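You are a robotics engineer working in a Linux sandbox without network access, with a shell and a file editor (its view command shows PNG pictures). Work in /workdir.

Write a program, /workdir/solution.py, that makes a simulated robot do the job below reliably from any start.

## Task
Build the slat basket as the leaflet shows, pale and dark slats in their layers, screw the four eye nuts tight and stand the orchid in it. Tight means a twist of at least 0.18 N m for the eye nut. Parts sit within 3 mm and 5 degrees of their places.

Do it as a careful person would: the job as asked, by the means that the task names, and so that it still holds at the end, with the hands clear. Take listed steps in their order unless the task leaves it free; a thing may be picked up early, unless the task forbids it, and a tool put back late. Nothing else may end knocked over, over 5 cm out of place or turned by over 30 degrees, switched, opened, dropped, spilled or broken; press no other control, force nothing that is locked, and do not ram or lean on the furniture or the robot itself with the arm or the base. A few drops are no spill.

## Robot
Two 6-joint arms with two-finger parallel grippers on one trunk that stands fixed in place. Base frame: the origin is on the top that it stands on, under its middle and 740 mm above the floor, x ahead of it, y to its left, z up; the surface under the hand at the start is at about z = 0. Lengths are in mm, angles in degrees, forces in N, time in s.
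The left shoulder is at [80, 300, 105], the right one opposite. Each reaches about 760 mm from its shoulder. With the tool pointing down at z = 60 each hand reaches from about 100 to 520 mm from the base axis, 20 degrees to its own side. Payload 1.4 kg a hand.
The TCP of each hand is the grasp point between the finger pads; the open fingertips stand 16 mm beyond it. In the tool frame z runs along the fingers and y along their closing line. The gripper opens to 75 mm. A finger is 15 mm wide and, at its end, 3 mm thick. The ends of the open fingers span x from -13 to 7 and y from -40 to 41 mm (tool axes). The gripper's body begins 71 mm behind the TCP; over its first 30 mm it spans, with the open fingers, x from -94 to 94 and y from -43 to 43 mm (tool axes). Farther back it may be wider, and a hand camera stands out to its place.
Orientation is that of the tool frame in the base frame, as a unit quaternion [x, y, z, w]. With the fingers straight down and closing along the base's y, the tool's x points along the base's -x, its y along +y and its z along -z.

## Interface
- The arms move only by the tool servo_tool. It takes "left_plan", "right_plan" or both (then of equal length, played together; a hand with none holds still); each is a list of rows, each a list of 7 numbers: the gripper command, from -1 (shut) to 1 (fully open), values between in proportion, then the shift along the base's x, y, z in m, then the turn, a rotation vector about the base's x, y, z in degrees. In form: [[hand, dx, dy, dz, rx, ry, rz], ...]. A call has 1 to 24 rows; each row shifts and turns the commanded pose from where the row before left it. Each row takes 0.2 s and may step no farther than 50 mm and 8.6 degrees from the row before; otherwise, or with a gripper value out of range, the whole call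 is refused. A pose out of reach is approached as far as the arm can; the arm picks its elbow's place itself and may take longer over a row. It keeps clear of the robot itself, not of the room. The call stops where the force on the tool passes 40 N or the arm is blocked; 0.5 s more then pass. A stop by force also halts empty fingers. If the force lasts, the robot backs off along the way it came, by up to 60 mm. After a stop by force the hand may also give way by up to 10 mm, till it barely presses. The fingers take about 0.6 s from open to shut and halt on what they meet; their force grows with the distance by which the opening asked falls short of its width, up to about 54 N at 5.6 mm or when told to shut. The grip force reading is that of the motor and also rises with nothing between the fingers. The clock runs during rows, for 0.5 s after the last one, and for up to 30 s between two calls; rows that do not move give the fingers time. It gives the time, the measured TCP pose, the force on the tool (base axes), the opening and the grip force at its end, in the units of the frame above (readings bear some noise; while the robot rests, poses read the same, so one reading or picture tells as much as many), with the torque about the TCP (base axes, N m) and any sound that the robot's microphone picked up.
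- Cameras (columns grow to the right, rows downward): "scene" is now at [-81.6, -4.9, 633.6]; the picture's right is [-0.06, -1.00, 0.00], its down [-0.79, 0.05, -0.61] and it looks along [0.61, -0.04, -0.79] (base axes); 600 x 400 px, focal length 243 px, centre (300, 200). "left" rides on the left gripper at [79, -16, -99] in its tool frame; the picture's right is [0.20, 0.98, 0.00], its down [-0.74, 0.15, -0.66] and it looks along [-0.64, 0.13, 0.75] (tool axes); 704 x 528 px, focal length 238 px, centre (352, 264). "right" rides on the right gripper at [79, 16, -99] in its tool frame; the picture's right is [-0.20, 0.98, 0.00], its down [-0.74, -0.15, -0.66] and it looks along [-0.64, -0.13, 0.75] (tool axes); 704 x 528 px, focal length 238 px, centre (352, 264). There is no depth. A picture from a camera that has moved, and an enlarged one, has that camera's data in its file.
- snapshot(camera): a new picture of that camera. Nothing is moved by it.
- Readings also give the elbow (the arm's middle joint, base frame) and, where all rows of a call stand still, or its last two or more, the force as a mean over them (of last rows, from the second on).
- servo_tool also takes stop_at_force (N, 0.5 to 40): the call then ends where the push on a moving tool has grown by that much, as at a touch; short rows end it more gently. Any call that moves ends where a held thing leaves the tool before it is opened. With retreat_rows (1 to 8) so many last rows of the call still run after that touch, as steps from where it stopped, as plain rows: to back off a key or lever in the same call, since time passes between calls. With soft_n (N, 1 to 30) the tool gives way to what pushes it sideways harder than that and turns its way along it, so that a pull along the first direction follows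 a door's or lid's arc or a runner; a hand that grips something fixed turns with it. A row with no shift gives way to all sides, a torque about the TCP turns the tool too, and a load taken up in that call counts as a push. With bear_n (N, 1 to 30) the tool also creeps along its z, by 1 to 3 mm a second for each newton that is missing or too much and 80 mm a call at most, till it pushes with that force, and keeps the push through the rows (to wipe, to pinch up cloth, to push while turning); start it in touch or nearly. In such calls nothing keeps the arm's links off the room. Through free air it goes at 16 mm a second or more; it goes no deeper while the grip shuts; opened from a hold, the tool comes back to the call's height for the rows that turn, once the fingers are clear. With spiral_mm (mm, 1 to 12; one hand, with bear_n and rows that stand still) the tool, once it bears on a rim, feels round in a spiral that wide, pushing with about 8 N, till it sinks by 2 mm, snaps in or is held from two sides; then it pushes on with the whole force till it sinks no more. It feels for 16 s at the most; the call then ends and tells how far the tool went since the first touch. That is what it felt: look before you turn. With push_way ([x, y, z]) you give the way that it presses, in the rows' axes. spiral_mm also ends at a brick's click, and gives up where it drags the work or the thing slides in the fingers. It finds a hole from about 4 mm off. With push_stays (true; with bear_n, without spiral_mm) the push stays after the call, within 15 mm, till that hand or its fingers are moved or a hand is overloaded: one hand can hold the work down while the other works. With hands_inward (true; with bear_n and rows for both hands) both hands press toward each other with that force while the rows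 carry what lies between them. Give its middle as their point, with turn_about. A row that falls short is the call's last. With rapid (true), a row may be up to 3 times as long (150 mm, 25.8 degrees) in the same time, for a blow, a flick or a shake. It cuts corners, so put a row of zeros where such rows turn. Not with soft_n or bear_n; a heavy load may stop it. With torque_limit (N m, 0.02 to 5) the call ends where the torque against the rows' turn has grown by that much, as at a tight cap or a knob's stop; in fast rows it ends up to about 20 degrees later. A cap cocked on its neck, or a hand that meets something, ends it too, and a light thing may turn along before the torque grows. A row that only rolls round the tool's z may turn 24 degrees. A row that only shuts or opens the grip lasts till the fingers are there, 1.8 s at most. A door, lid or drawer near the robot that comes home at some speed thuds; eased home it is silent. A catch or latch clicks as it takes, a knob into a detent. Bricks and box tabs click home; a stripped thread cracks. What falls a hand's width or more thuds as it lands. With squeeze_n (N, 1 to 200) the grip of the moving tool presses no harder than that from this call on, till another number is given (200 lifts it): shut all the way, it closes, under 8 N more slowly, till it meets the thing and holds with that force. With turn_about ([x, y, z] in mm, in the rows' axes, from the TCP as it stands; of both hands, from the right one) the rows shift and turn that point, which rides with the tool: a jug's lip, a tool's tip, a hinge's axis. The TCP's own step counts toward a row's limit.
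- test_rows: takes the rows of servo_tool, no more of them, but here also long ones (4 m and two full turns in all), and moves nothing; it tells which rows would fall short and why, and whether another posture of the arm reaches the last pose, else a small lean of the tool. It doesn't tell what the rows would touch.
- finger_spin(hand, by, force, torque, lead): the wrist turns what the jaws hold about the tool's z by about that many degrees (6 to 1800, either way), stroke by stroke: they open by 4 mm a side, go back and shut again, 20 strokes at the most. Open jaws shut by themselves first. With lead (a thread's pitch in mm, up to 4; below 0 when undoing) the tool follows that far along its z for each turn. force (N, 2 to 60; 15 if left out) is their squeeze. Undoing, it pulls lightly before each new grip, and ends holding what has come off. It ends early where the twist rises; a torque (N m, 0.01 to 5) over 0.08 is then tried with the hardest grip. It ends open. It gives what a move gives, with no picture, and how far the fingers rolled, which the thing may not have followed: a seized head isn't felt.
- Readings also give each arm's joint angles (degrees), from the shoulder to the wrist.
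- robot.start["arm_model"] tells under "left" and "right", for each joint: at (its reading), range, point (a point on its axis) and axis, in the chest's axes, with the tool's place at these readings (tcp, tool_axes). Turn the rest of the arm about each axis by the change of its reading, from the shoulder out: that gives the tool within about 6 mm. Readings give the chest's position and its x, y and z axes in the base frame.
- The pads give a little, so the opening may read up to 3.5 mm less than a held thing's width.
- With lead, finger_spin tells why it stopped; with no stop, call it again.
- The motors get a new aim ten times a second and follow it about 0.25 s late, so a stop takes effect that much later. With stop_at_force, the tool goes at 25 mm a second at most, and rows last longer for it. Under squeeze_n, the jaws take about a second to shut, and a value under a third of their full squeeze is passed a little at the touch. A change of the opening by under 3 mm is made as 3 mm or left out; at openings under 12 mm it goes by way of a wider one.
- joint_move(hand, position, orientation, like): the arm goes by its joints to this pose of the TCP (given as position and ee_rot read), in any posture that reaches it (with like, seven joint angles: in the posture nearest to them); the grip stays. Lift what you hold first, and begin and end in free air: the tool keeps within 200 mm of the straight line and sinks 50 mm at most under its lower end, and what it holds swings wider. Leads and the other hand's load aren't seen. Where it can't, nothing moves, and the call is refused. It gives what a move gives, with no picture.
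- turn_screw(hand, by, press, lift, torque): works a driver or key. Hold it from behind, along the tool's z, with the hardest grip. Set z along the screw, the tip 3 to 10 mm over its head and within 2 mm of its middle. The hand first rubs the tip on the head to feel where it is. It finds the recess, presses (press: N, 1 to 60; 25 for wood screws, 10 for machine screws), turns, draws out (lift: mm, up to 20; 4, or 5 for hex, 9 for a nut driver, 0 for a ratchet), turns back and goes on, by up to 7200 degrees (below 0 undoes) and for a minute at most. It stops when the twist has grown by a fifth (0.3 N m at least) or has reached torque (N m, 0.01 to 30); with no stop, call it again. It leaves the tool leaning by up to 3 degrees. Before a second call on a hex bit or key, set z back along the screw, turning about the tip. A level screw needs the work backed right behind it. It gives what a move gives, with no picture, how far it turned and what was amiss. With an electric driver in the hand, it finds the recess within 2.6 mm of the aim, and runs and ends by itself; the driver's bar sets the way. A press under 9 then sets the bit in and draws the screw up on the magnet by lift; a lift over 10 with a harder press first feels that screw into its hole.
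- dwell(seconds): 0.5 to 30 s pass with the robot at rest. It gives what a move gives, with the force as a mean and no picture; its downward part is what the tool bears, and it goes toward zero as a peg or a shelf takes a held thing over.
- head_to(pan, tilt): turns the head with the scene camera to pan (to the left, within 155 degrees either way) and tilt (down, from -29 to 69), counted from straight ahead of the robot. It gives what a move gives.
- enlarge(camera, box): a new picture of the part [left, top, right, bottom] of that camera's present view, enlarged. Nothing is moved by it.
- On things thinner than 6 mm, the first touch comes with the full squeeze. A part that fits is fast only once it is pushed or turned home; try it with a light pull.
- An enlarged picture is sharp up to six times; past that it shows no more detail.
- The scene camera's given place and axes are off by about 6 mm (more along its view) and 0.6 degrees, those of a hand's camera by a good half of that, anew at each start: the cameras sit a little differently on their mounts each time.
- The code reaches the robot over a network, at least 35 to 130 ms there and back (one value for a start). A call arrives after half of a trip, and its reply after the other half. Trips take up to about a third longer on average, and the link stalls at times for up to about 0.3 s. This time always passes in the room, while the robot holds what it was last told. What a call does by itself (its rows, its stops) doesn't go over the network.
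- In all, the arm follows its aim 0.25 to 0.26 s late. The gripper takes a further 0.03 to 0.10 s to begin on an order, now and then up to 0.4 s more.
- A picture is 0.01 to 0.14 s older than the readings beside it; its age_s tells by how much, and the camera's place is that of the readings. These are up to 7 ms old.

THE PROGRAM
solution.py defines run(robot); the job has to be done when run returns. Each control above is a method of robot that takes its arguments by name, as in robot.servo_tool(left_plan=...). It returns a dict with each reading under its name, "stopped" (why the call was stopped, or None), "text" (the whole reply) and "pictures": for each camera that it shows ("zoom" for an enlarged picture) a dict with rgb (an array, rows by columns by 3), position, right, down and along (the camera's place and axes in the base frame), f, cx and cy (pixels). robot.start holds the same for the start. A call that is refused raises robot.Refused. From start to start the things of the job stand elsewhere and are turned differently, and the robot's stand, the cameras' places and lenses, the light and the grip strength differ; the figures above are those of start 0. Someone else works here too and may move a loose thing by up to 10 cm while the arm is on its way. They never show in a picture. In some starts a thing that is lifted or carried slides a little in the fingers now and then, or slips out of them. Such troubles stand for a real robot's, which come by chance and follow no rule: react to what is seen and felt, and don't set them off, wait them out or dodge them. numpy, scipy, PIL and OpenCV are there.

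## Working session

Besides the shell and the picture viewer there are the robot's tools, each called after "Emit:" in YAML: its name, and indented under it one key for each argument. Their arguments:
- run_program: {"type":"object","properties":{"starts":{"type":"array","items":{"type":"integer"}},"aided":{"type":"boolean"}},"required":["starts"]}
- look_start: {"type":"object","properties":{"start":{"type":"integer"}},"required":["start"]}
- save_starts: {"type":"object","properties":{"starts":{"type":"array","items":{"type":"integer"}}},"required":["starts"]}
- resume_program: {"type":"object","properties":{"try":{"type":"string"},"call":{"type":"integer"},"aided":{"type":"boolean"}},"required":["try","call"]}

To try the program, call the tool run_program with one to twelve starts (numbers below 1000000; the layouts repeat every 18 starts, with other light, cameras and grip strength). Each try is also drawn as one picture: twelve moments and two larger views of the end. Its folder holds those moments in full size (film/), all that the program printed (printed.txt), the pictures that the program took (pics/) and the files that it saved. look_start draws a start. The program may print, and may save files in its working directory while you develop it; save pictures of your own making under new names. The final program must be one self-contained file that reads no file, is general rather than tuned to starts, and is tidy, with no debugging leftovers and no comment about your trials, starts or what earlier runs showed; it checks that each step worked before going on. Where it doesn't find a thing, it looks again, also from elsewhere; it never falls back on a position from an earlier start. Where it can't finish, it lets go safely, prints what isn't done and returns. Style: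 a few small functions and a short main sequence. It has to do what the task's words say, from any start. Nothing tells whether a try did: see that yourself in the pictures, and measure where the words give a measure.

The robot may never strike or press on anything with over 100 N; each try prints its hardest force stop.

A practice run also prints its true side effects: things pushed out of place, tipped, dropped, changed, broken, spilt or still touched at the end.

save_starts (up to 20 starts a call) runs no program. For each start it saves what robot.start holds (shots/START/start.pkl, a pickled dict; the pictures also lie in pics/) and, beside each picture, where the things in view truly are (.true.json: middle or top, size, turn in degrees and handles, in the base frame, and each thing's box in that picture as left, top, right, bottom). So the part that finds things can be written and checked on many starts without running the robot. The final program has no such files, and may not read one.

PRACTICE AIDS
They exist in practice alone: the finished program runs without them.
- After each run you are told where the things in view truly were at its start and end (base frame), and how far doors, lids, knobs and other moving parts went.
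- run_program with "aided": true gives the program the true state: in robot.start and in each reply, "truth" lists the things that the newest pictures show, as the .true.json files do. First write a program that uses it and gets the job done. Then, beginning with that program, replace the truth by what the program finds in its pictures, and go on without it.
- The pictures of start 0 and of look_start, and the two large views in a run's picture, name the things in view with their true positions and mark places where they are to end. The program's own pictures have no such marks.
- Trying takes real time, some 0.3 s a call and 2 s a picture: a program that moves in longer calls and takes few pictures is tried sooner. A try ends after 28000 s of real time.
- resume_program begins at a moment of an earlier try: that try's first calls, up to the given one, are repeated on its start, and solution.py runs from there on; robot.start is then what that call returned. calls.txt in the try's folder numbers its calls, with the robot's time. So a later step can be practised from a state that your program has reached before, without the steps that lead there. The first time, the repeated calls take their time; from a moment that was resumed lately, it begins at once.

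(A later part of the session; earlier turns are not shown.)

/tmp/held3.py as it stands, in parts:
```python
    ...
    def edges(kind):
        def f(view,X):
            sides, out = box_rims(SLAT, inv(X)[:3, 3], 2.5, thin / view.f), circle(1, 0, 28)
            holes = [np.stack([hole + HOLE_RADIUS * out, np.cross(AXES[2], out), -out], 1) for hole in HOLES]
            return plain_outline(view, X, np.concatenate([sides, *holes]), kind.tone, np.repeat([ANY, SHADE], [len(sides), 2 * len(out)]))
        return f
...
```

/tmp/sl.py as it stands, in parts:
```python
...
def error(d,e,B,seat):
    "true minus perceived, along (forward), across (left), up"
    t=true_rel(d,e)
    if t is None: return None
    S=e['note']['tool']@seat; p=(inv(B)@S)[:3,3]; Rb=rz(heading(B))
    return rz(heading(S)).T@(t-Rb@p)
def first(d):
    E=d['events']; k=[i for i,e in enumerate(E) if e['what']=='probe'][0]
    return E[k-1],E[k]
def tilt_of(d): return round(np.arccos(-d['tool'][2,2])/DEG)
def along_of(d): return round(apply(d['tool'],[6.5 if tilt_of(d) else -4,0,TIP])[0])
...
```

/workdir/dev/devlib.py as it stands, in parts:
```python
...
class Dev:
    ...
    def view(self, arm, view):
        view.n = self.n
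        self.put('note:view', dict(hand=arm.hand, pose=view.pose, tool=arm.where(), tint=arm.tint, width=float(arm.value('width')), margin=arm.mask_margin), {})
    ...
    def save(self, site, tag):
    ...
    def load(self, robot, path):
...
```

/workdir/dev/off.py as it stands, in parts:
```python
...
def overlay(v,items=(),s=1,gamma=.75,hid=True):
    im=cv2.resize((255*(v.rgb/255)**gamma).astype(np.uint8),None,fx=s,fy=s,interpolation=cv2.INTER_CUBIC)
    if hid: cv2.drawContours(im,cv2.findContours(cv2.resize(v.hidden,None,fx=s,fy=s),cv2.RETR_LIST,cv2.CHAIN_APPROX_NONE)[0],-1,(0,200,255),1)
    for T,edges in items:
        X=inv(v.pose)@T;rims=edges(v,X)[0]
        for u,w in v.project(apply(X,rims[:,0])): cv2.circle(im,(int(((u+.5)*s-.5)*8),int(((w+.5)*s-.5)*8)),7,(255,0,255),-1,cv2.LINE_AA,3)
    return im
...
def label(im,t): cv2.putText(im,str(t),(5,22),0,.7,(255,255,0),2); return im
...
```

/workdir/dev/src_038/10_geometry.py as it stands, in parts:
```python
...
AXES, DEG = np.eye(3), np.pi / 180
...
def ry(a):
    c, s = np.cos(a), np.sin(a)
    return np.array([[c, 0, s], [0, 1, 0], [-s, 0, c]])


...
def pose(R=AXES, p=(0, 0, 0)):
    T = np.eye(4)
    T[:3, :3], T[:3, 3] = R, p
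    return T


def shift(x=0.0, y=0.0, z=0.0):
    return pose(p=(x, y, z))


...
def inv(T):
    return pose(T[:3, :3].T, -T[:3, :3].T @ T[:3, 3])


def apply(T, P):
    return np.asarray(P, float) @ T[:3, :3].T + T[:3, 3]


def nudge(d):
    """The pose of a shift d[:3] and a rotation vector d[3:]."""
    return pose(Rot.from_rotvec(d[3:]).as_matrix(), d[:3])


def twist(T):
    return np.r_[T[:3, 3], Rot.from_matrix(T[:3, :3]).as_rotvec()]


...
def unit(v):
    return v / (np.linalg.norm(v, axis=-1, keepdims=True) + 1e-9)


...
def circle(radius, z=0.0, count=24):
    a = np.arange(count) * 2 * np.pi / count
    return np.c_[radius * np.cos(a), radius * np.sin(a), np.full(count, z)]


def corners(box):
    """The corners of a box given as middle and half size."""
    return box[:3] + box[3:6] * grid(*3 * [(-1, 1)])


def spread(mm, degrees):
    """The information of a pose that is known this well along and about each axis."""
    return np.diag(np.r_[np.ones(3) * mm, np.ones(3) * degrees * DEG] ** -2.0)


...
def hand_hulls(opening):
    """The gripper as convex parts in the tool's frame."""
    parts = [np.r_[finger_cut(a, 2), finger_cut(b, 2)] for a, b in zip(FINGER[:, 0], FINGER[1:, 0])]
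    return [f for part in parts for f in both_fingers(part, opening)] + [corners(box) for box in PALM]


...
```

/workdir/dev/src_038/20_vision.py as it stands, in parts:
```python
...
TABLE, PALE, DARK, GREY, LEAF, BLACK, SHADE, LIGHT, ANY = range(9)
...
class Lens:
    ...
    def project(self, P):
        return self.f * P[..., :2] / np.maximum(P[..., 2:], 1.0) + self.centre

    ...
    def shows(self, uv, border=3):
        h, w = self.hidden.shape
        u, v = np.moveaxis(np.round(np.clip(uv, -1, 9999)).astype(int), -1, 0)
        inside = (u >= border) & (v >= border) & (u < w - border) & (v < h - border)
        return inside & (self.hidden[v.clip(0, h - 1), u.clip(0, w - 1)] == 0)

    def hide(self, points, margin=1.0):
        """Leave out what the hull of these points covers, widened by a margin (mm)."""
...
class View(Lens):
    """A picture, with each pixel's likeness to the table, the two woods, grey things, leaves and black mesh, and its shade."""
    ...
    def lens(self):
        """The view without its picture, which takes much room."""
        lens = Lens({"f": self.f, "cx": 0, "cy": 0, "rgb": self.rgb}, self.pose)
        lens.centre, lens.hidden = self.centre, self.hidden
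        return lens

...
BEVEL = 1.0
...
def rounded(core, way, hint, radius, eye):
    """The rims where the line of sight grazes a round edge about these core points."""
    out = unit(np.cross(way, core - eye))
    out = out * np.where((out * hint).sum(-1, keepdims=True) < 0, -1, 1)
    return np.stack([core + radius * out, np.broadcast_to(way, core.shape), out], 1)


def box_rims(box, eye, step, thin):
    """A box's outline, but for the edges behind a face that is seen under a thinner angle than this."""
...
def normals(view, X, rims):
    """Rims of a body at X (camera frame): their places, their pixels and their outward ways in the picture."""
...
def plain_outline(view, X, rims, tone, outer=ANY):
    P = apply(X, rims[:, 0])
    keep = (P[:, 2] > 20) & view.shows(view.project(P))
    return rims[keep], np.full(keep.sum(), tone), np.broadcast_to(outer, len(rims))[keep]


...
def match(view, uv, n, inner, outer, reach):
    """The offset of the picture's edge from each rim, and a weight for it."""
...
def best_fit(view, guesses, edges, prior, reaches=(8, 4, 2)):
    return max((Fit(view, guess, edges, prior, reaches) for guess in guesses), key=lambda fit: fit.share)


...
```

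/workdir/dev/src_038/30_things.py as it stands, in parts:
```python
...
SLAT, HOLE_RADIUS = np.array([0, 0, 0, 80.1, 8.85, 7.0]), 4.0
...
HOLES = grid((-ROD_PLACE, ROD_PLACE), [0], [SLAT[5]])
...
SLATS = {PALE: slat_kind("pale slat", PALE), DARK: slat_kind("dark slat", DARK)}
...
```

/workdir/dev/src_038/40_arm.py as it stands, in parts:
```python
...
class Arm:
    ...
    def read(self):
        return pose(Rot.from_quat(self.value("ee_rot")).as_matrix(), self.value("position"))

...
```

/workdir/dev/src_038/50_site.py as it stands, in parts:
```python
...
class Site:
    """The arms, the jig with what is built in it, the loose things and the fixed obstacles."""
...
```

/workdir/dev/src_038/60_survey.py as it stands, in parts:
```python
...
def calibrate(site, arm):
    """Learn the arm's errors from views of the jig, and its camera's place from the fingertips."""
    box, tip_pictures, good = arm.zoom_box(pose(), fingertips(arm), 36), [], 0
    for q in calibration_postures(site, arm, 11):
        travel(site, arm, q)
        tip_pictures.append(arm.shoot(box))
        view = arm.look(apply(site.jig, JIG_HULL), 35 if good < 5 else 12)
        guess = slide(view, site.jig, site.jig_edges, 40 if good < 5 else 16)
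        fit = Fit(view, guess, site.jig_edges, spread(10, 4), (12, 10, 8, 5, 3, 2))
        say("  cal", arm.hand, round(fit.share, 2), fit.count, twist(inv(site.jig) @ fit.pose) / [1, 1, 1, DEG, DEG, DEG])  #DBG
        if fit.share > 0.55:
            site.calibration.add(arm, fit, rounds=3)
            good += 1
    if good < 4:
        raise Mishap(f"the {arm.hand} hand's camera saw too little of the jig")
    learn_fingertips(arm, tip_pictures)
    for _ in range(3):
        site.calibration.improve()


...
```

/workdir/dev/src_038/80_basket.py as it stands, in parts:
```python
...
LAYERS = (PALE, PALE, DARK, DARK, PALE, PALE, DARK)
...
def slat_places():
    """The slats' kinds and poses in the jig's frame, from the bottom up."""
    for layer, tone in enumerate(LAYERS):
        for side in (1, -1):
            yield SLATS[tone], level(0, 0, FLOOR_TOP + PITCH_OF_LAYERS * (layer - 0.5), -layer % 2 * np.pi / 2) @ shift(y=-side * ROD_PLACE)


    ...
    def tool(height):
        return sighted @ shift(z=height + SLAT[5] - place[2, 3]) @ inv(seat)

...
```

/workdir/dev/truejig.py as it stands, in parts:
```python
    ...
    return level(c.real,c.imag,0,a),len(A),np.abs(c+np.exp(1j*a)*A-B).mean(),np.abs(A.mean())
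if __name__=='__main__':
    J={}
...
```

```bash
cd /workdir/dev; cat > /tmp/bench.py <<'E'
import sys; sys.path.insert(0,'/tmp'); from sl import *
def view_of(e):
    k=e['note']; p=dict(e['pic']); p['rgb']=np.array(Image.open(p['file']).convert('RGB')); v=View(p,k['pose'],k['tint']); v.tool=k['tool']
    for hull in hand_hulls(k['width']): v.hide(apply(k['tool'],hull),k['margin'])
    return v
def nominal(d):
    T=d['events'][0]['note']['tool']; return shift(*-d['off']@T[:3,:3]*[1,0,1])@inv(d['tool'])
def run(fn,idx,least=.5):
    out={}
    for i in idx:
        d=D[i]; s,p=first(d); E=d['events']; kind=SLATS[LAYERS[d['nb']//2]]; seat=nominal(d); seats=[]; shares=[]
        for h in [x for x in E[:E.index(s)] if x['what']=='held'][:2]:
            v=view_of(h); f=fn(kind,v,v.tool@seat)
            if f.share>least: seat=inv(v.tool)@f.pose
            seats.append(seat); shares.append(f.share)
        out[i]=(seats,shares)
    return out
def report(out,worst=3.3):
    rows=[]
    for i,(seats,shares) in out.items():
        d=D[i]; s,p=first(d); e=error(d,s,s['B'],seats[-1]); e0=error(d,s,s['B'],s['seat']); en=error(d,s,s['B'],nominal(d))
        rows.append([tilt_of(d),d['nb'],*e,*e0,*en,*(twist(inv(seats[0])@seats[-1])/[1,1,1,DEG,DEG,DEG])[[0,2,4]]])
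        if np.linalg.norm(e[:2])>worst: print(i,d['run'][2:],d['nb'],d['hand'][0],tilt_of(d),along_of(d),'e',e.round(1),'nom',en.round(1),'sight',round(s['share'],2),np.round(shares,2),[(twist(d['tool']@x)/[1,1,1,DEG,DEG,DEG])[[0,2,4]].round(1).tolist() for x in seats])
    r=np.array(rows)
    def line(n,m): print(n,len(m),'new',m[:,2:5].mean(0),m[:,2:5].std(0),'old',m[:,5:8].mean(0),m[:,5:8].std(0),'nom',m[:,8:11].mean(0),m[:,8:11].std(0),'chg',m[:,11:].std(0))
    line('all',r)
    for t in (20,26,32,40): line(t,r[r[:,0]==t])
IDX=[i for i,d in enumerate(D) if error(d,first(d)[0],first(d)[0]['B'],first(d)[0]['seat']) is not None]
BAD=[i for i in IDX if np.linalg.norm(error(D[i],first(D[i])[0],first(D[i])[0]['B'],first(D[i])[0]['seat'])[:2])>3.3]
SOME=sorted(set(BAD)|set(IDX[::6]))
def draw(out,idx,edges,name='/tmp/o.png'):
    ims=[]
    for i in idx:
        d=D[i]; H=[x for x in d['events'] if x['what']=='held'][:2]
        for h,seat in zip(H,out[i][0]):
            v=view_of(h); kind=SLATS[LAYERS[d['nb']//2]]
            ims.append(label(cv2.resize(overlay(v,[(v.tool@seat,lambda v,X: edges(kind,v,X))]),(480,360)),f'{i}@{h["n"]}'))
    ims+=[ims[0]*0]*(-len(ims)%4)
    Image.fromarray(np.vstack([np.hstack(ims[k:k+4]) for k in range(0,len(ims),4)])).save(name)
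E
cat > /tmp/b1.py <<'E'
import sys; sys.path.insert(0,'/tmp'); from bench import *
def creases(box,eye,step):
    middle, half = box[:3], box[3:6] - BEVEL; out=[np.zeros((0,3,3))]
    for (axis,i,j),si,sj in itertools.product([(0,1,2),(1,2,0),(2,0,1)],(-1,1),(-1,1)):
        if min(si*(eye[i]-middle[i])-half[i], sj*(eye[j]-middle[j])-half[j])>3:
            t=np.linspace(1.5-half[axis],half[axis]-1.5,max(3,int(2*half[axis]/step))); corner=si*AXES[i]+sj*AXES[j]
            out.append(rounded(middle+corner*(half+.7*BEVEL)+t[:,None]*AXES[axis],AXES[axis],si*AXES[i]-sj*AXES[j],0,eye))
    return np.concatenate(out)
def held_edges(kind,view,X,cell=7,cr=True):
    eye=inv(X)[:3,3]; out=circle(1,0,28)
    rims=np.concatenate([box_rims(SLAT,eye,1.0,2.0/view.f),*([creases(SLAT,eye,1.0)] if cr else []),*[np.stack([hole+HOLE_RADIUS*out,np.cross(AXES[2],out),-out],1) for hole in HOLES]])
    rims=rims[np.unique(view.project(apply(X,rims[:,0]))//cell,axis=0,return_index=True)[1]]
    return plain_outline(view,X,rims,ANY)
def fn(kind,view,T):
    ed=lambda v,X: held_edges(kind,v,X)
    return best_fit(view,[T@pose(ry(p*DEG)) for p in (0,-6,6)],ed,spread([4,.5,2.5],[.5,3,.4]),(20,14,9,5,3))
if __name__=='__main__':
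    t=time.time(); out=run(fn,SOME); print(time.time()-t); report(out); pickle.dump(out,open('/tmp/out1.pkl','wb'))
    draw(out,(35,105,67,274,140,470,152,23),held_edges)
E
python3 /tmp/b1.py
```

```text
32.528775215148926
23 6_start51 9 l 40 0 e [ 3.9  1.5 -0.1] nom [2.9 1.  0.8] sight 0.57 [0.85 0.7 ] [[1.2, 2.6, -0.5], [-0.2, 2.1, 0.2]]
84 6_start61 13 l 20 0 e [ 2.5  2.4 -8.2] nom [-0.9  0.3  0.1] sight 0.7 [0.8  0.82] [[-3.3, 6.9, -1.2], [-3.6, 7.7, -1.3]]
97 6_start62 12 r 20 20 e [-3.8 -0.9  1.4] nom [-4.6 -0.4  2.8] sight 0.74 [0.99 0.94] [[-0.8, 1.5, 0.6], [-0.7, 1.4, 0.7]]
193 7_start56 8 r 20 0 e [-2.5  3.5 -2.7] nom [-3.5  4.7  0.7] sight 0.58 [0.88 0.87] [[-0.6, 2.1, -0.9], [-0.6, 2.1, -0.8]]
194 7_start56 9 l 40 20 e [-2.6  6.7  0.1] nom [-2.2  6.4  1.2] sight 0.44 [0.78 0.72] [[-0.1, 1.8, -0.6], [-0.1, 1.2, -0.4]]
195 7_start56 10 r 40 58 e [10.   5.3 -0.6] nom [10.2  5.9 -2. ] sight 0.34 [0.95 0.96] [[-0.4, -0.3, -0.2], [0.5, -0.4, -0.2]]
234 7_start59 8 r 20 0 e [ 1.6 -6.   0.1] nom [ 1.3 -5.2  3.2] sight 0.78 [0.93 0.93] [[-0.6, 3.7, -1.0], [-0.6, 3.7, -1.0]]
235 7_start59 9 l 32 0 e [ 2.1 -3.3  7.7] nom [ 1.7 -4.1 10.6] sight 0.64 [0.85 0.8 ] [[-0.1, 3.2, -0.9], [0.1, 3.8, -1.3]]
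274 7_start68 10 r 40 0 e [ 4.3 -0.1 -1.8] nom [ 1.2  0.3 -1.1] sight 0.67 [0.79 0.79] [[-2.2, 1.3, 0.2], [-2.4, 1.2, 0.3]]
340 7_start84 10 r 40 0 e [ 3.8  0.1 -0.3] nom [2.4 0.3 0.9] sight 0.81 [0.77 0.8 ] [[-2.0, 2.4, -0.1], [-1.5, 2.2, 0.0]]
341 7_start84 11 r 20 0 e [ 2.6 -2.5 -2.4] nom [ 2.5 -1.4  2.9] sight 0.73 [0.92 0.85] [[-0.2, 4.0, -1.2], [-0.4, 4.9, -1.4]]
354 8_start101 10 l 40 -40 e [4.3 0.1 0.1] nom [ 2.8 -0.4 -0.5] sight 0.75 [0.8  0.73] [[0.9, -0.2, -0.4], [-1.1, -0.3, 0.1]]
364 8_start102 5 r 20 0 e [0.3 3.4 0.2] nom [0.6 3.7 2.3] sight 0.76 [0.91 0.95] [[-0.3, 2.0, -0.7], [-0.4, 1.1, 0.0]]
390 8_start74 3 l 32 0 e [ 4.8 -1.1  1.1] nom [-2.3 -1.8  3.2] sight 0.77 [0.93 0.73] [[-1.1, 1.8, -0.5], [-7.4, 1.6, -0.1]]
397 8_start74 10 r 40 58 e [-0.   5.   2.7] nom [0.6 5.5 2.1] sight 0.51 [1.   0.98] [[-0.3, -0.5, -0.1], [-0.0, -0.6, -0.2]]
all 102 new [ 0.67  0.1  -0.5 ] [1.77 1.84 1.93] old [-0.78  0.61  1.94] [3.29 1.83 2.51] nom [-0.02  0.32  1.97] [1.9  1.81 1.66] chg [0.83 0.91 0.52]
20 48 new [ 0.18 -0.24 -1.21] [1.16 1.77 1.95] old [-1.75  0.64  2.48] [2.39 1.79 2.65] nom [-0.4   0.28  2.26] [1.35 1.68 1.17] chg [0.31 1.11 0.65]
26 14 new [ 0.13  0.47 -0.44] [1.33 1.09 1.13] old [-1.88  0.35  2.23] [2.81 1.47 1.76] nom [-1.32  0.04  2.66] [2.08 1.36 1.07] chg [0.74 1.02 0.42]
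32 10 new [ 1.26 -0.93  0.14] [1.61 1.48 2.75] old [-2.   -0.53  2.23] [4.73 1.52 3.16] nom [ 0.54 -1.04  2.06] [1.29 1.46 3.19] chg [1.85 0.36 0.33]
40 29 new [1.5  0.87 0.41] [2.37 2.02 1.33] old [1.69 1.12 0.85] [2.83 1.95 1.92] nom [1.   1.   1.09] [2.18 2.02 1.48] chg [0.79 0.35 0.32]
```

View /tmp/o.png

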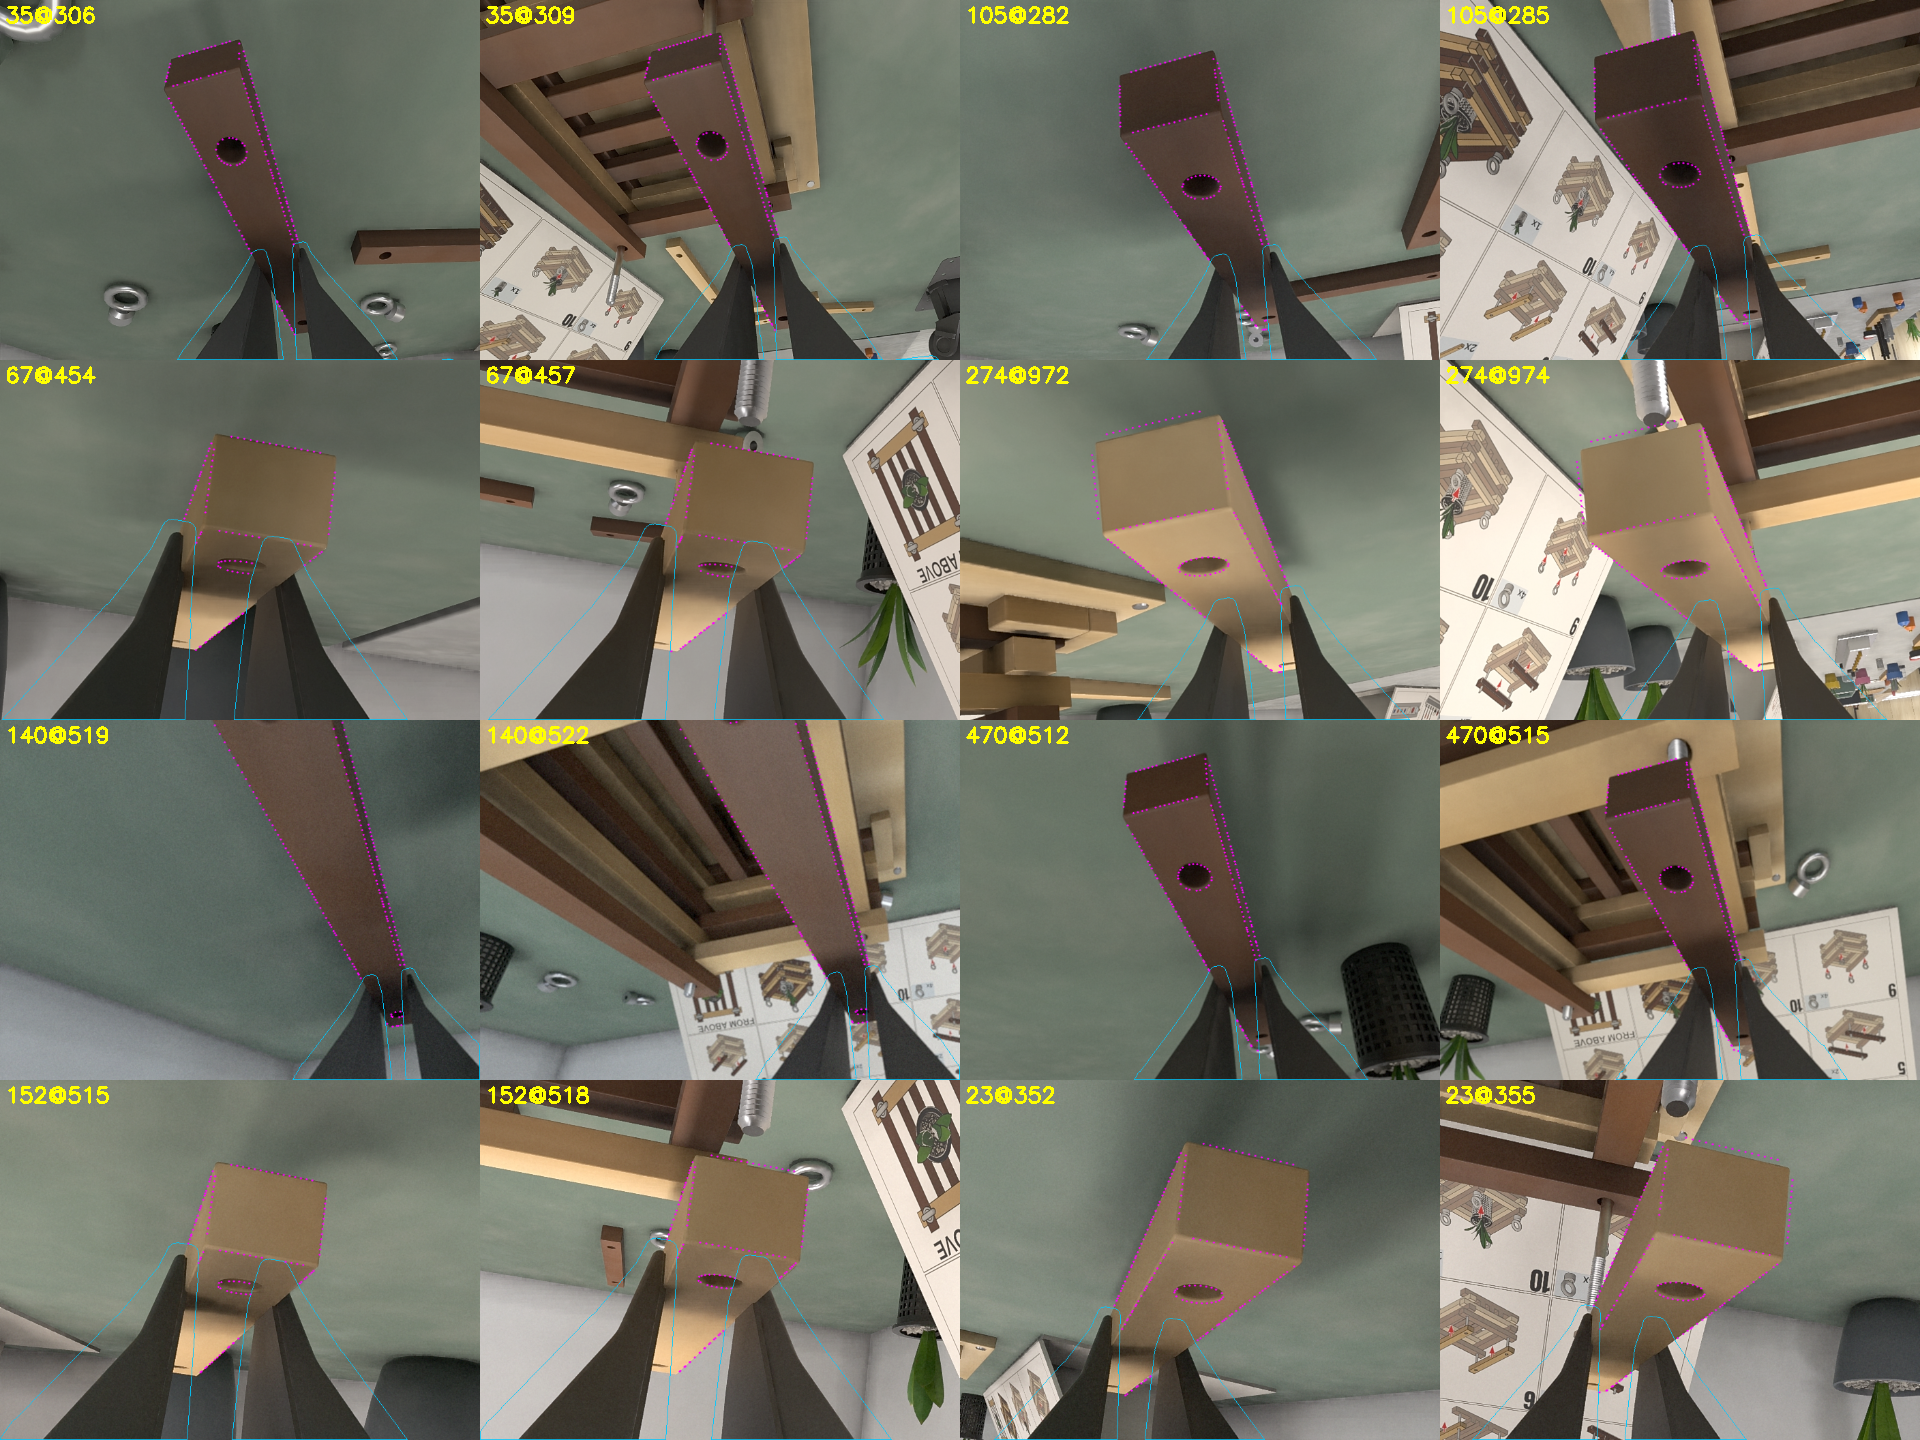

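```bash
cd /workdir/dev; cat > /tmp/b2.py <<'E'
import sys; sys.path.insert(0,'/tmp'); from bench import *
from scipy.optimize import least_squares
def model(eye,L,W,H,bev,hr,hx,cb,step=1.0):
    half=np.array([L,W,H])-bev; out=[];cat=[]
    for (axis,i,j),si,sj in itertools.product([(0,1,2),(1,2,0),(2,0,1)],(-1,1),(-1,1)):
        a,b=si*eye[i]-half[i],sj*eye[j]-half[j]
        n=[140,14,10][axis]; t=np.linspace(2-half[axis],half[axis]-2,n); corner=si*AXES[i]+sj*AXES[j]
        if (a>0)!=(b>0): out.append(rounded(corner*half+t[:,None]*AXES[axis],AXES[axis],corner,bev,eye)); cat+=[axis]*n
        elif a>0: out.append(rounded(corner*(half+cb*bev)+t[:,None]*AXES[axis],AXES[axis],si*AXES[i]-sj*AXES[j],0,eye)); cat+=[3+axis]*n
    o=circle(1,0,28); out.append(np.stack([[-hx,0,H]+hr*o,np.cross(AXES[2],o),-o],1)); cat+=[6]*28
    return np.concatenate(out),np.array(cat)
P0=np.array([80.1,8.85,7,1,4,62,.7])
data=[]
for i in IDX:
    d=D[i]
    if tilt_of(d)<26 and i%8 or along_of(d)>5 or len(data)>=70: continue
    h=d['events'][0]; v=view_of(h)
    def ed(v,X):
        r,c=model(inv(X)[:3,3],*P0); k=np.unique(v.project(apply(X,r[:,0]))//7,axis=0,return_index=True)[1]; return plain_outline(v,X,r[k],ANY)
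    T=v.tool@nominal(d)
    f=best_fit(v,[T@shift(x,0,z) for x in (-2,0,2) for z in (0,2)],ed,spread([4,.5,2.5],[.5,3,.4]),(14,9,6,5))
    X=f.seen; r,c=model(inv(X)[:3,3],*P0); k=np.unique(v.project(apply(X,r[:,0]))//7,axis=0,return_index=True)[1]
    k=k[v.shows(v.project(apply(X,r[k,0])))]; _,uv,n=normals(v,X,r[k]); o,w=match(v,uv,n,np.full(len(k),ANY),np.full(len(k),ANY),7)
    l=v.lens(); data.append((i,l,X,k,uv+o[:,None]*n,n,w,c[k],f.share))
pickle.dump([(i,(l.f,l.centre),*r) for i,l,*r in data],open('/tmp/geo.pkl','wb'))
def resid(p,item,d):
    i,l,X,k,uv,n,w,c,s=item; r,_=model(inv(X)[:3,3],*p); return ((l.project(apply(X@nudge(d),r[k,0]))-uv)*n).sum(1)
def solve(p,item):
    return least_squares(lambda d: np.r_[resid(p,item,d)*np.sqrt(item[6]),d/[4,1,3,.02,.05,.02]],np.zeros(6),loss='cauchy',f_scale=1.5,max_nfev=8)
p=P0.copy(); free=[0,1,2,3,4,6]
for it in range(4):
    H=np.diag(1/np.array([1,.5,.5,.5,.5,.3])**2); g=H@(P0-p)[free]; cats=[[] for _ in range(7)]; cost=0
    for item in data:
        s=solve(p,item); r=resid(p,item,s.x); w=item[6]/(1+(r/1.5)**2); cost+=s.cost
        Jp=np.array([(resid(p+.01*np.eye(7)[a],item,s.x)-r)/.01 for a in free]).T; Jd=np.array([(resid(p,item,s.x+1e-4*e)-r)/1e-4 for e in np.eye(6)]).T
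        A=Jd.T@(w[:,None]*Jd)+np.diag(np.array([4,1,3,.02,.05,.02])**-2.); B=Jd.T@(w[:,None]*Jp)
        H+=Jp.T@(w[:,None]*Jp)-B.T@np.linalg.solve(A,B); g-=Jp.T@(w*r)
        for c in range(7): cats[c]+=list(r[(item[7]==c)&(item[6]>0)])
    print(p.round(2),round(cost),[(len(c),np.median(c).round(1).item(),np.percentile(np.abs(c),75).round(1).item()) for c in cats])
    p[free]+=np.linalg.solve(H,g)
print(p.round(2))
E
time python3 /tmp/b2.py
```

```text
[80.1   8.85  7.    1.    4.   62.    0.7 ] 5058 [(5519, -0.1, 0.6), (950, 0.8, 1.7), (493, -0.2, 0.7), (1748, -0.3, 0.8), (911, 0.2, 0.8), (452, 2.8, 5.3), (1437, -1.1, 2.9)]
[79.82  8.82  6.76  0.37  3.83 62.    0.74] 3102 [(5519, -0.1, 0.4), (950, 0.3, 0.8), (493, 0.4, 0.7), (1748, -0.1, 0.7), (911, 0.2, 0.7), (452, 1.7, 4.2), (1437, -0.1, 0.7)]
[79.68  8.76  6.66  0.25  3.79 62.    0.9 ] 3178 [(5519, -0.0, 0.5), (950, -0.3, 1.0), (493, 0.4, 0.8), (1748, 0.1, 0.6), (911, -0.1, 0.8), (452, 1.4, 4.1), (1437, -0.0, 0.7)]
[82.28  9.92  7.55 -0.64  4.34 62.    1.02] 30339 [(5519, 2.8, 9.3), (950, 24.2, 29.3), (493, 29.6, 34.6), (1748, 1.4, 3.7), (911, -15.0, 19.2), (452, 4.4, 7.9), (1437, -1.8, 7.1)]
[53.98 -3.75 -5.63  3.35 -1.68 62.    2.25]
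real	0m38.009s
user	0m30.228s
sys	0m0.463s
```

```bash
cd /workdir/dev; python3 - <<'E'
s=open('/tmp/b2.py').read()
s=s.replace("P0=np.array([80.1,8.85,7,1,4,62,.7])","P0=np.array([80,9,7,.6,4,62,.7])").replace("free=[0,1,2,3,4,6]","free=[0,1,3,4]").replace("np.array([1,.5,.5,.5,.5,.3])","np.array([1,.5,.5,.5])").replace("range(4):\n    H","range(3):\n    H")
open('/tmp/b2.py','w').write(s)
E
time python3 /tmp/b2.py
```

```text
[80.   9.   7.   0.6  4.  62.   0.7] 3682 [(5546, -0.0, 0.5), (988, 0.4, 0.9), (516, 0.1, 0.5), (1749, -0.1, 0.7), (926, 0.5, 0.9), (465, 2.3, 4.7), (1406, -0.8, 1.2)]
[80.4   9.15  7.    0.21  3.97 62.    0.7 ] 4597 [(5546, 0.2, 0.6), (988, 0.2, 1.4), (516, 1.0, 2.3), (1749, 0.1, 1.0), (926, 0.1, 0.8), (465, 1.6, 4.2), (1406, -0.1, 1.1)]
[76.47  8.37  7.    5.29  3.02 62.    0.7 ] 37514 [(5546, -3.4, 14.1), (988, -37.0, 41.6), (516, -41.0, 45.2), (1749, -1.8, 5.0), (926, 26.9, 30.0), (465, -0.5, 5.5), (1406, 2.9, 9.6)]
[91.7  14.52  7.    2.27  6.04 62.    0.7 ]
real	0m28.607s
user	0m24.173s
sys	0m0.311s
```

```bash
cd /workdir/dev; python3 - <<'E'
s=open('/tmp/b2.py').read()
s=s[:s.index("p=P0.copy(); free")]
s+='''
data=[(*it[:6],it[6]*(it[7]!=5),*it[7:]) for it in data[::2]]
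def total(p):
    cost=0; cats=[[] for _ in range(7)]
    for item in data:
        s=least_squares(lambda d: np.r_[resid(p,item,d)*np.sqrt(item[6]),d/[4,1,3,.02,.05,.02]],np.zeros(6),loss='cauchy',f_scale=1.5,x_scale=[1,1,1,.02,.02,.02],max_nfev=12); cost+=s.cost; r=resid(p,item,s.x)
        for c in (0,1,2,3,4,6): cats[c]+=list(r[(item[7]==c)&(item[6]>0)])
    print(p,round(cost),[(np.median(c).round(1).item(),np.percentile(np.abs(c),75).round(1).item()) for c in cats if c],flush=True)
for p in ([80,9,7,.6,4,62,.7],[80,9,7,.3,4,62,.7],[80,9,7,1,4,62,.7],[80,9,7,.6,3.8,62,.7],[80,9,7,.6,3.8,62,.9],[80,9,7,.6,3.8,62,.5],[80,9,6.85,.6,3.8,62,.7],[80.4,9,7,.6,3.8,62,.7],[79.6,9,7,.6,3.8,62,.7],[80,8.85,6.85,.6,3.8,62,.7],[80,9,7,.6,3.65,62,.7]): total(np.array(p,float))
'''
open('/tmp/b3.py','w').write(s)
E
time python3 /tmp/b3.py
```

```text
[80.   9.   7.   0.6  4.  62.   0.7] 1334 [(-0.1, 0.5), (0.4, 1.0), (0.1, 0.5), (-0.2, 0.7), (0.4, 0.9), (-0.7, 1.3)]
[80.   9.   7.   0.3  4.  62.   0.7] 1283 [(-0.0, 0.5), (0.4, 0.9), (0.1, 0.5), (-0.1, 0.6), (0.5, 1.0), (-0.6, 1.1)]
[80.   9.   7.   1.   4.  62.   0.7] 1466 [(-0.1, 0.5), (0.4, 0.9), (0.2, 0.5), (-0.2, 0.7), (0.3, 0.8), (-0.8, 1.7)]
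[80.   9.   7.   0.6  3.8 62.   0.7] 1224 [(-0.1, 0.5), (0.5, 1.1), (0.2, 0.5), (-0.1, 0.6), (0.3, 0.8), (0.2, 0.8)]
[80.   9.   7.   0.6  3.8 62.   0.9] 1175 [(-0.1, 0.4), (0.4, 0.9), (0.1, 0.5), (-0.0, 0.6), (0.2, 0.7), (0.3, 0.8)]
[80.   9.   7.   0.6  3.8 62.   0.5] 1335 [(-0.1, 0.5), (0.6, 1.2), (0.2, 0.5), (-0.3, 0.8), (0.4, 0.8), (0.1, 0.8)]
[80.    9.    6.85  0.6   3.8  62.    0.7 ] 1080 [(-0.0, 0.4), (0.1, 0.6), (0.6, 0.9), (-0.1, 0.6), (0.2, 0.7), (0.2, 0.7)]
[80.4  9.   7.   0.6  3.8 62.   0.7] 1583 [(-0.2, 0.6), (0.7, 1.3), (0.1, 0.5), (-0.3, 0.7), (0.1, 0.6), (0.4, 1.7)]
[79.6  9.   7.   0.6  3.8 62.   0.7] 1279 [(0.1, 0.5), (0.2, 0.7), (0.3, 0.6), (0.1, 0.6), (0.7, 1.2), (-0.1, 1.1)]
[80.    8.85  6.85  0.6   3.8  62.    0.7 ] 1408 [(-0.2, 0.5), (0.6, 1.3), (0.1, 0.5), (-0.3, 0.7), (0.1, 0.6), (0.1, 1.2)]
[80.    9.    7.    0.6   3.65 62.    0.7 ] 1410 [(-0.1, 0.5), (0.5, 1.0), (0.2, 0.6), (-0.1, 0.6), (0.3, 0.8), (1.0, 1.5)]
real	0m36.756s
user	0m33.904s
sys	0m0.224s
```

```bash
cd /workdir/dev; python3 - <<'E'
s=open('/tmp/b3.py').read()
s=s[:s.index("for p in ([80,9,7,.6,4")]
s+='''
for p in ([80,8.9,6.75,0,3.85,62,.7],[79.8,8.9,6.75,0,3.85,62,.7],[80,9,6.8,0,3.85,62,.7],[80,9,6.9,0,3.85,62,.7],[80,9,6.8,0,3.95,62,.7],[80,9,6.8,.4,3.85,62,.9]): total(np.array(p,float))
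'''
open('/tmp/b4.py','w').write(s)
E
python3 /tmp/b4.py &
cat > /tmp/b1.py <<'E'
import sys; sys.path.insert(0,'/tmp'); from bench import *
HALF=np.array([80,9,6.8]); HR=3.85
def all_edges():
    out=[]
    for (axis,i,j),si,sj in itertools.product([(0,1,2),(1,2,0),(2,0,1)],(-1,1),(-1,1)):
        t=np.arange(1-HALF[axis],HALF[axis]-.9,.5)[:,None]
        out+=[(p,AXES[axis],si*AXES[i],sj*AXES[j]) for p in (si*AXES[i]+sj*AXES[j])*HALF+t*AXES[axis]]
    for hole,o in itertools.product(HOLES,circle(1,0,40)): out.append(([*hole[:2],HALF[2]]+HR*o,np.cross(AXES[2],o),AXES[2],AXES[2]))
    return np.array(out)
ALL=all_edges()
def held_edges(kind,view,X,cell=7):
    to_eye=inv(X)[:3,3]-ALL[:,0]; facing=(ALL[:,2:]*unit(to_eye)[:,None]).sum(-1)>0.03
    keep=facing.any(1)&~(facing.all(1)&(ALL[:,1,2]==1))
    rims=np.stack([ALL[:,0],ALL[:,1],unit(np.cross(ALL[:,1],to_eye))],1)[keep]
    rims=rims[np.unique(view.project(apply(X,rims[:,0]))//cell,axis=0,return_index=True)[1]]
    return plain_outline(view,X,rims,ANY)
def fn(kind,view,T):
    ed=lambda v,X: held_edges(kind,v,X)
    return best_fit(view,[T@pose(ry(p*DEG),(x,0,0)) for p,x in ((0,0),(0,-3),(0,3),(-6,0),(6,0))],ed,spread([4,.5,2.5],[.5,3,.4]),(20,14,9,5,3))
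if __name__=='__main__':
    t=time.time(); out=run(fn,SOME); print(time.time()-t); report(out); pickle.dump(out,open('/tmp/out1.pkl','wb'))
    draw(out,(84,390,67,274,140,341,152,23),held_edges)
E
python3 /tmp/b1.py; wait
```

```text
[80.    8.9   6.75  0.    3.85 62.    0.7 ] 1031 [(-0.0, 0.4), (0.0, 0.6), (0.6, 0.9), (-0.0, 0.6), (0.2, 0.8), (0.0, 0.6)]
[79.8   8.9   6.75  0.    3.85 62.    0.7 ] 1085 [(0.0, 0.4), (-0.1, 0.6), (0.7, 1.0), (0.1, 0.6), (0.4, 0.9), (-0.1, 0.8)]
[80.    9.    6.8   0.    3.85 62.    0.7 ] 1084 [(0.1, 0.4), (-0.2, 0.5), (0.8, 1.2), (0.1, 0.6), (0.3, 0.9), (0.1, 0.8)]
[80.    9.    6.9   0.    3.85 62.    0.7 ] 1099 [(0.0, 0.4), (0.1, 0.6), (0.4, 0.8), (0.1, 0.6), (0.4, 0.9), (0.1, 0.7)]
[80.    9.    6.8   0.    3.95 62.    0.7 ] 1116 [(0.0, 0.4), (-0.2, 0.5), (0.8, 1.1), (0.1, 0.6), (0.4, 0.9), (-0.4, 1.0)]
[80.    9.    6.8   0.4   3.85 62.    0.9 ] 1046 [(-0.0, 0.3), (-0.2, 0.5), (0.8, 1.2), (0.1, 0.6), (0.2, 0.7), (-0.0, 0.6)]
47.338679790496826
97 6_start62 12 r 20 20 e [-4.8 -0.4  3.1] nom [-4.6 -0.4  2.8] sight 0.74 [0.99 0.99] [[0.3, -0.4, -0.3], [0.3, -0.3, -0.3]]
108 6_start63 9 l 32 0 e [ 1.2  3.4 -3.5] nom [ 1.7  2.1 -1.9] sight 0.67 [0.81 0.81] [[0.4, -1.6, 0.9], [1.2, 0.5, -1.1]]
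162 6_start67 6 r 32 20 e [ 1.5 -3.4 -4.3] nom [ 0.3 -1.1  3.1] sight 0.95 [0.98 0.73] [[1.4, 0.6, -0.3], [-1.3, 5.6, -0.4]]
193 7_start56 8 r 20 0 e [-3.6  4.4  1.1] nom [-3.5  4.7  0.7] sight 0.58 [0.99 0.99] [[0.4, -1.5, -0.1], [0.4, -1.7, 0.0]]
194 7_start56 9 l 40 20 e [-4.2  6.3  0.6] nom [-2.2  6.4  1.2] sight 0.44 [0.98 0.89] [[1.3, 0.4, -0.4], [1.4, 0.7, -0.9]]
195 7_start56 10 r 40 58 e [3.5 5.9 0.7] nom [10.2  5.9 -2. ] sight 0.34 [0.96 0.9 ] [[5.3, -1.6, -0.3], [6.9, -1.8, -0.3]]
234 7_start59 8 r 20 0 e [ 0.7 -5.2  3.6] nom [ 1.3 -5.2  3.2] sight 0.78 [1.   0.99] [[0.3, 0.1, -0.2], [0.3, 0.1, -0.2]]
235 7_start59 9 l 32 0 e [ 0.6 -4.  10.1] nom [ 1.7 -4.1 10.6] sight 0.64 [0.99 0.94] [[1.7, 1.4, -0.9], [1.6, 1.4, -0.8]]
299 7_start72 5 r 20 0 e [-2.1  2.7  0.3] nom [-1.3  2.7  1.2] sight 0.81 [0.97 0.85] [[-0.3, 0.8, -0.1], [-0.3, 0.6, -0.2]]
335 7_start84 5 r 20 0 e [-2.3  3.1  2.8] nom [-1.8  3.   2.1] sight 0.73 [1.   0.99] [[0.1, -1.1, -0.1], [0.2, -1.3, -0.1]]
357 8_start101 12 r 26 40 e [-5.2  1.7  2. ] nom [-6.7  1.3  3.7] sight 0.63 [0.94 0.94] [[-17.3, 1.7, 0.8], [-1.5, 2.1, -0.1]]
358 8_start101 13 r 26 20 e [-4.   2.2  1.6] nom [-3.7  2.1  1.5] sight 0.67 [0.96 0.99] [[0.6, -0.7, -0.3], [0.6, -0.8, -0.2]]
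364 8_start102 5 r 20 0 e [-0.6  3.7  2.4] nom [0.6 3.7 2.3] sight 0.76 [0.99 0.96] [[0.6, -0.8, -0.2], [0.7, -0.9, -0.3]]
390 8_start74 3 l 32 0 e [-3.5 -1.5  2.7] nom [-2.3 -1.8  3.2] sight 0.77 [0.99 0.99] [[0.9, 0.2, -0.8], [0.9, 0.1, -0.8]]
392 8_start74 5 r 26 0 e [0.3 3.4 1.5] nom [0.7 3.5 1.8] sight 0.77 [0.93 0.96] [[0.4, -1.2, -0.2], [0.4, -1.1, -0.2]]
397 8_start74 10 r 40 58 e [-6.3  5.6  4.3] nom [0.6 5.5 2.1] sight 0.51 [1.   0.97] [[5.5, -1.8, -0.2], [6.3, -2.0, -0.2]]
411 8_start75 10 r 40 40 e [-3.1 -2.   2.5] nom [-0.3 -2.1  2.3] sight 0.84 [0.99 0.97] [[2.4, -1.2, 0.1], [2.5, -1.2, 0.0]]
all 102 new [-0.92  0.35  1.73] [1.48 1.87 1.61] old [-0.78  0.61  1.94] [3.29 1.83 2.51] nom [-0.02  0.32  1.97] [1.9  1.81 1.66] chg [1.67 0.72 0.39]
20 48 new [-1.02  0.31  2.12] [1.09 1.67 1.07] old [-1.75  0.64  2.48] [2.39 1.79 2.65] nom [-0.4   0.28  2.26] [1.35 1.68 1.17] chg [0.07 0.26 0.19]
26 14 new [-1.44  0.24  2.12] [1.59 1.33 0.91] old [-1.88  0.35  2.23] [2.81 1.47 1.76] nom [-1.32  0.04  2.66] [2.08 1.36 1.07] chg [4.19 0.42 0.48]
32 10 new [-0.53 -1.01  1.  ] [1.38 1.9  3.7 ] old [-2.   -0.53  2.23] [4.73 1.52 3.16] nom [ 0.54 -1.04  2.06] [1.29 1.46 3.19] chg [0.84 1.63 0.77]
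40 29 new [-0.69  0.94  1.14] [1.89 2.15 1.1 ] old [1.69 1.12 0.85] [2.83 1.95 1.92] nom [1.   1.   1.09] [2.18 2.02 1.48] chg [0.82 0.64 0.29]
```

```bash
cd /workdir/dev; cat > /tmp/b5.py <<'E'
import sys; sys.path.insert(0,'/tmp'); from b1 import *
out=pickle.load(open('/tmp/out1.pkl','rb'))
class S_: pass
def site_of(d):
    s=Site.__new__(Site); s.calibration=S_(); s.calibration.jig=d['jig']; s.built=list(slat_places())[:d['nb']]; return s
if __name__=='__main__':
  ims=[]
  for i in (193,195,234,235,335,364,397,97,358):
    d=D[i]; s,p=first(d); v=view_of(s); site=site_of(d); v.hide(apply(v.tool@s['seat'],corners(SLAT)),3)
    print(i,error(d,s,s['B'],out[i][0][-1]).round(1),error(d,s,d['jig'],out[i][0][-1]).round(1),(twist(inv(d['jig'])@s['B'])/[1,1,1,DEG,DEG,DEG]).round(1),s['share'])
    ims.append(label(overlay(v,[(s['B'],site.jig_edges)]),i))
  Image.fromarray(np.vstack([np.hstack(ims[k:k+3]) for k in range(0,9,3)])).save('/tmp/o.png')
E
python3 /tmp/b5.py
```

```text
193 [-3.6  4.4  1.1] [-4.4  5.6  1.9] [ 0.5 -0.8 -0.6  0.2  0.1 -0.4] 0.58
195 [3.5 5.9 0.7] [3.5 5.9 0.7] [0. 0. 0. 0. 0. 0.] 0.34
234 [ 0.7 -5.2  3.6] [ 0.6 -0.6  0.6] [-2.   3.9  7.1  3.5  0.8  2.2] 0.78
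235 [ 0.6 -4.  10.1] [-0.8  0.5 -0.1] [-2.4  4.4  6.9  3.5  1.5  2.2] 0.64
335 [-2.3  3.1  2.8] [-2.9  0.8  1.5] [ 0.1  0.1  2.2 -0.9  0.2 -0.1] 0.73
364 [-0.6  3.7  2.4] [-2.1  0.8  1.8] [ 1.3  0.3  1.7 -1.   0.1 -0.2] 0.76
397 [-6.3  5.6  4.3] [-1.6  3.7  0.2] [-1.4 -3.5  3.7  0.5 -0.2 -0.1] 0.51
97 [-4.8 -0.4  3.1] [-1.9 -0.3  1.6] [ 0.2 -0.6  1.2 -0.2 -1.3 -0.6] 0.74
358 [-4.   2.2  1.6] [-2.2  1.4  1.1] [ 0.1 -0.4  1.1 -0.5 -0.8 -0.2] 0.67
```

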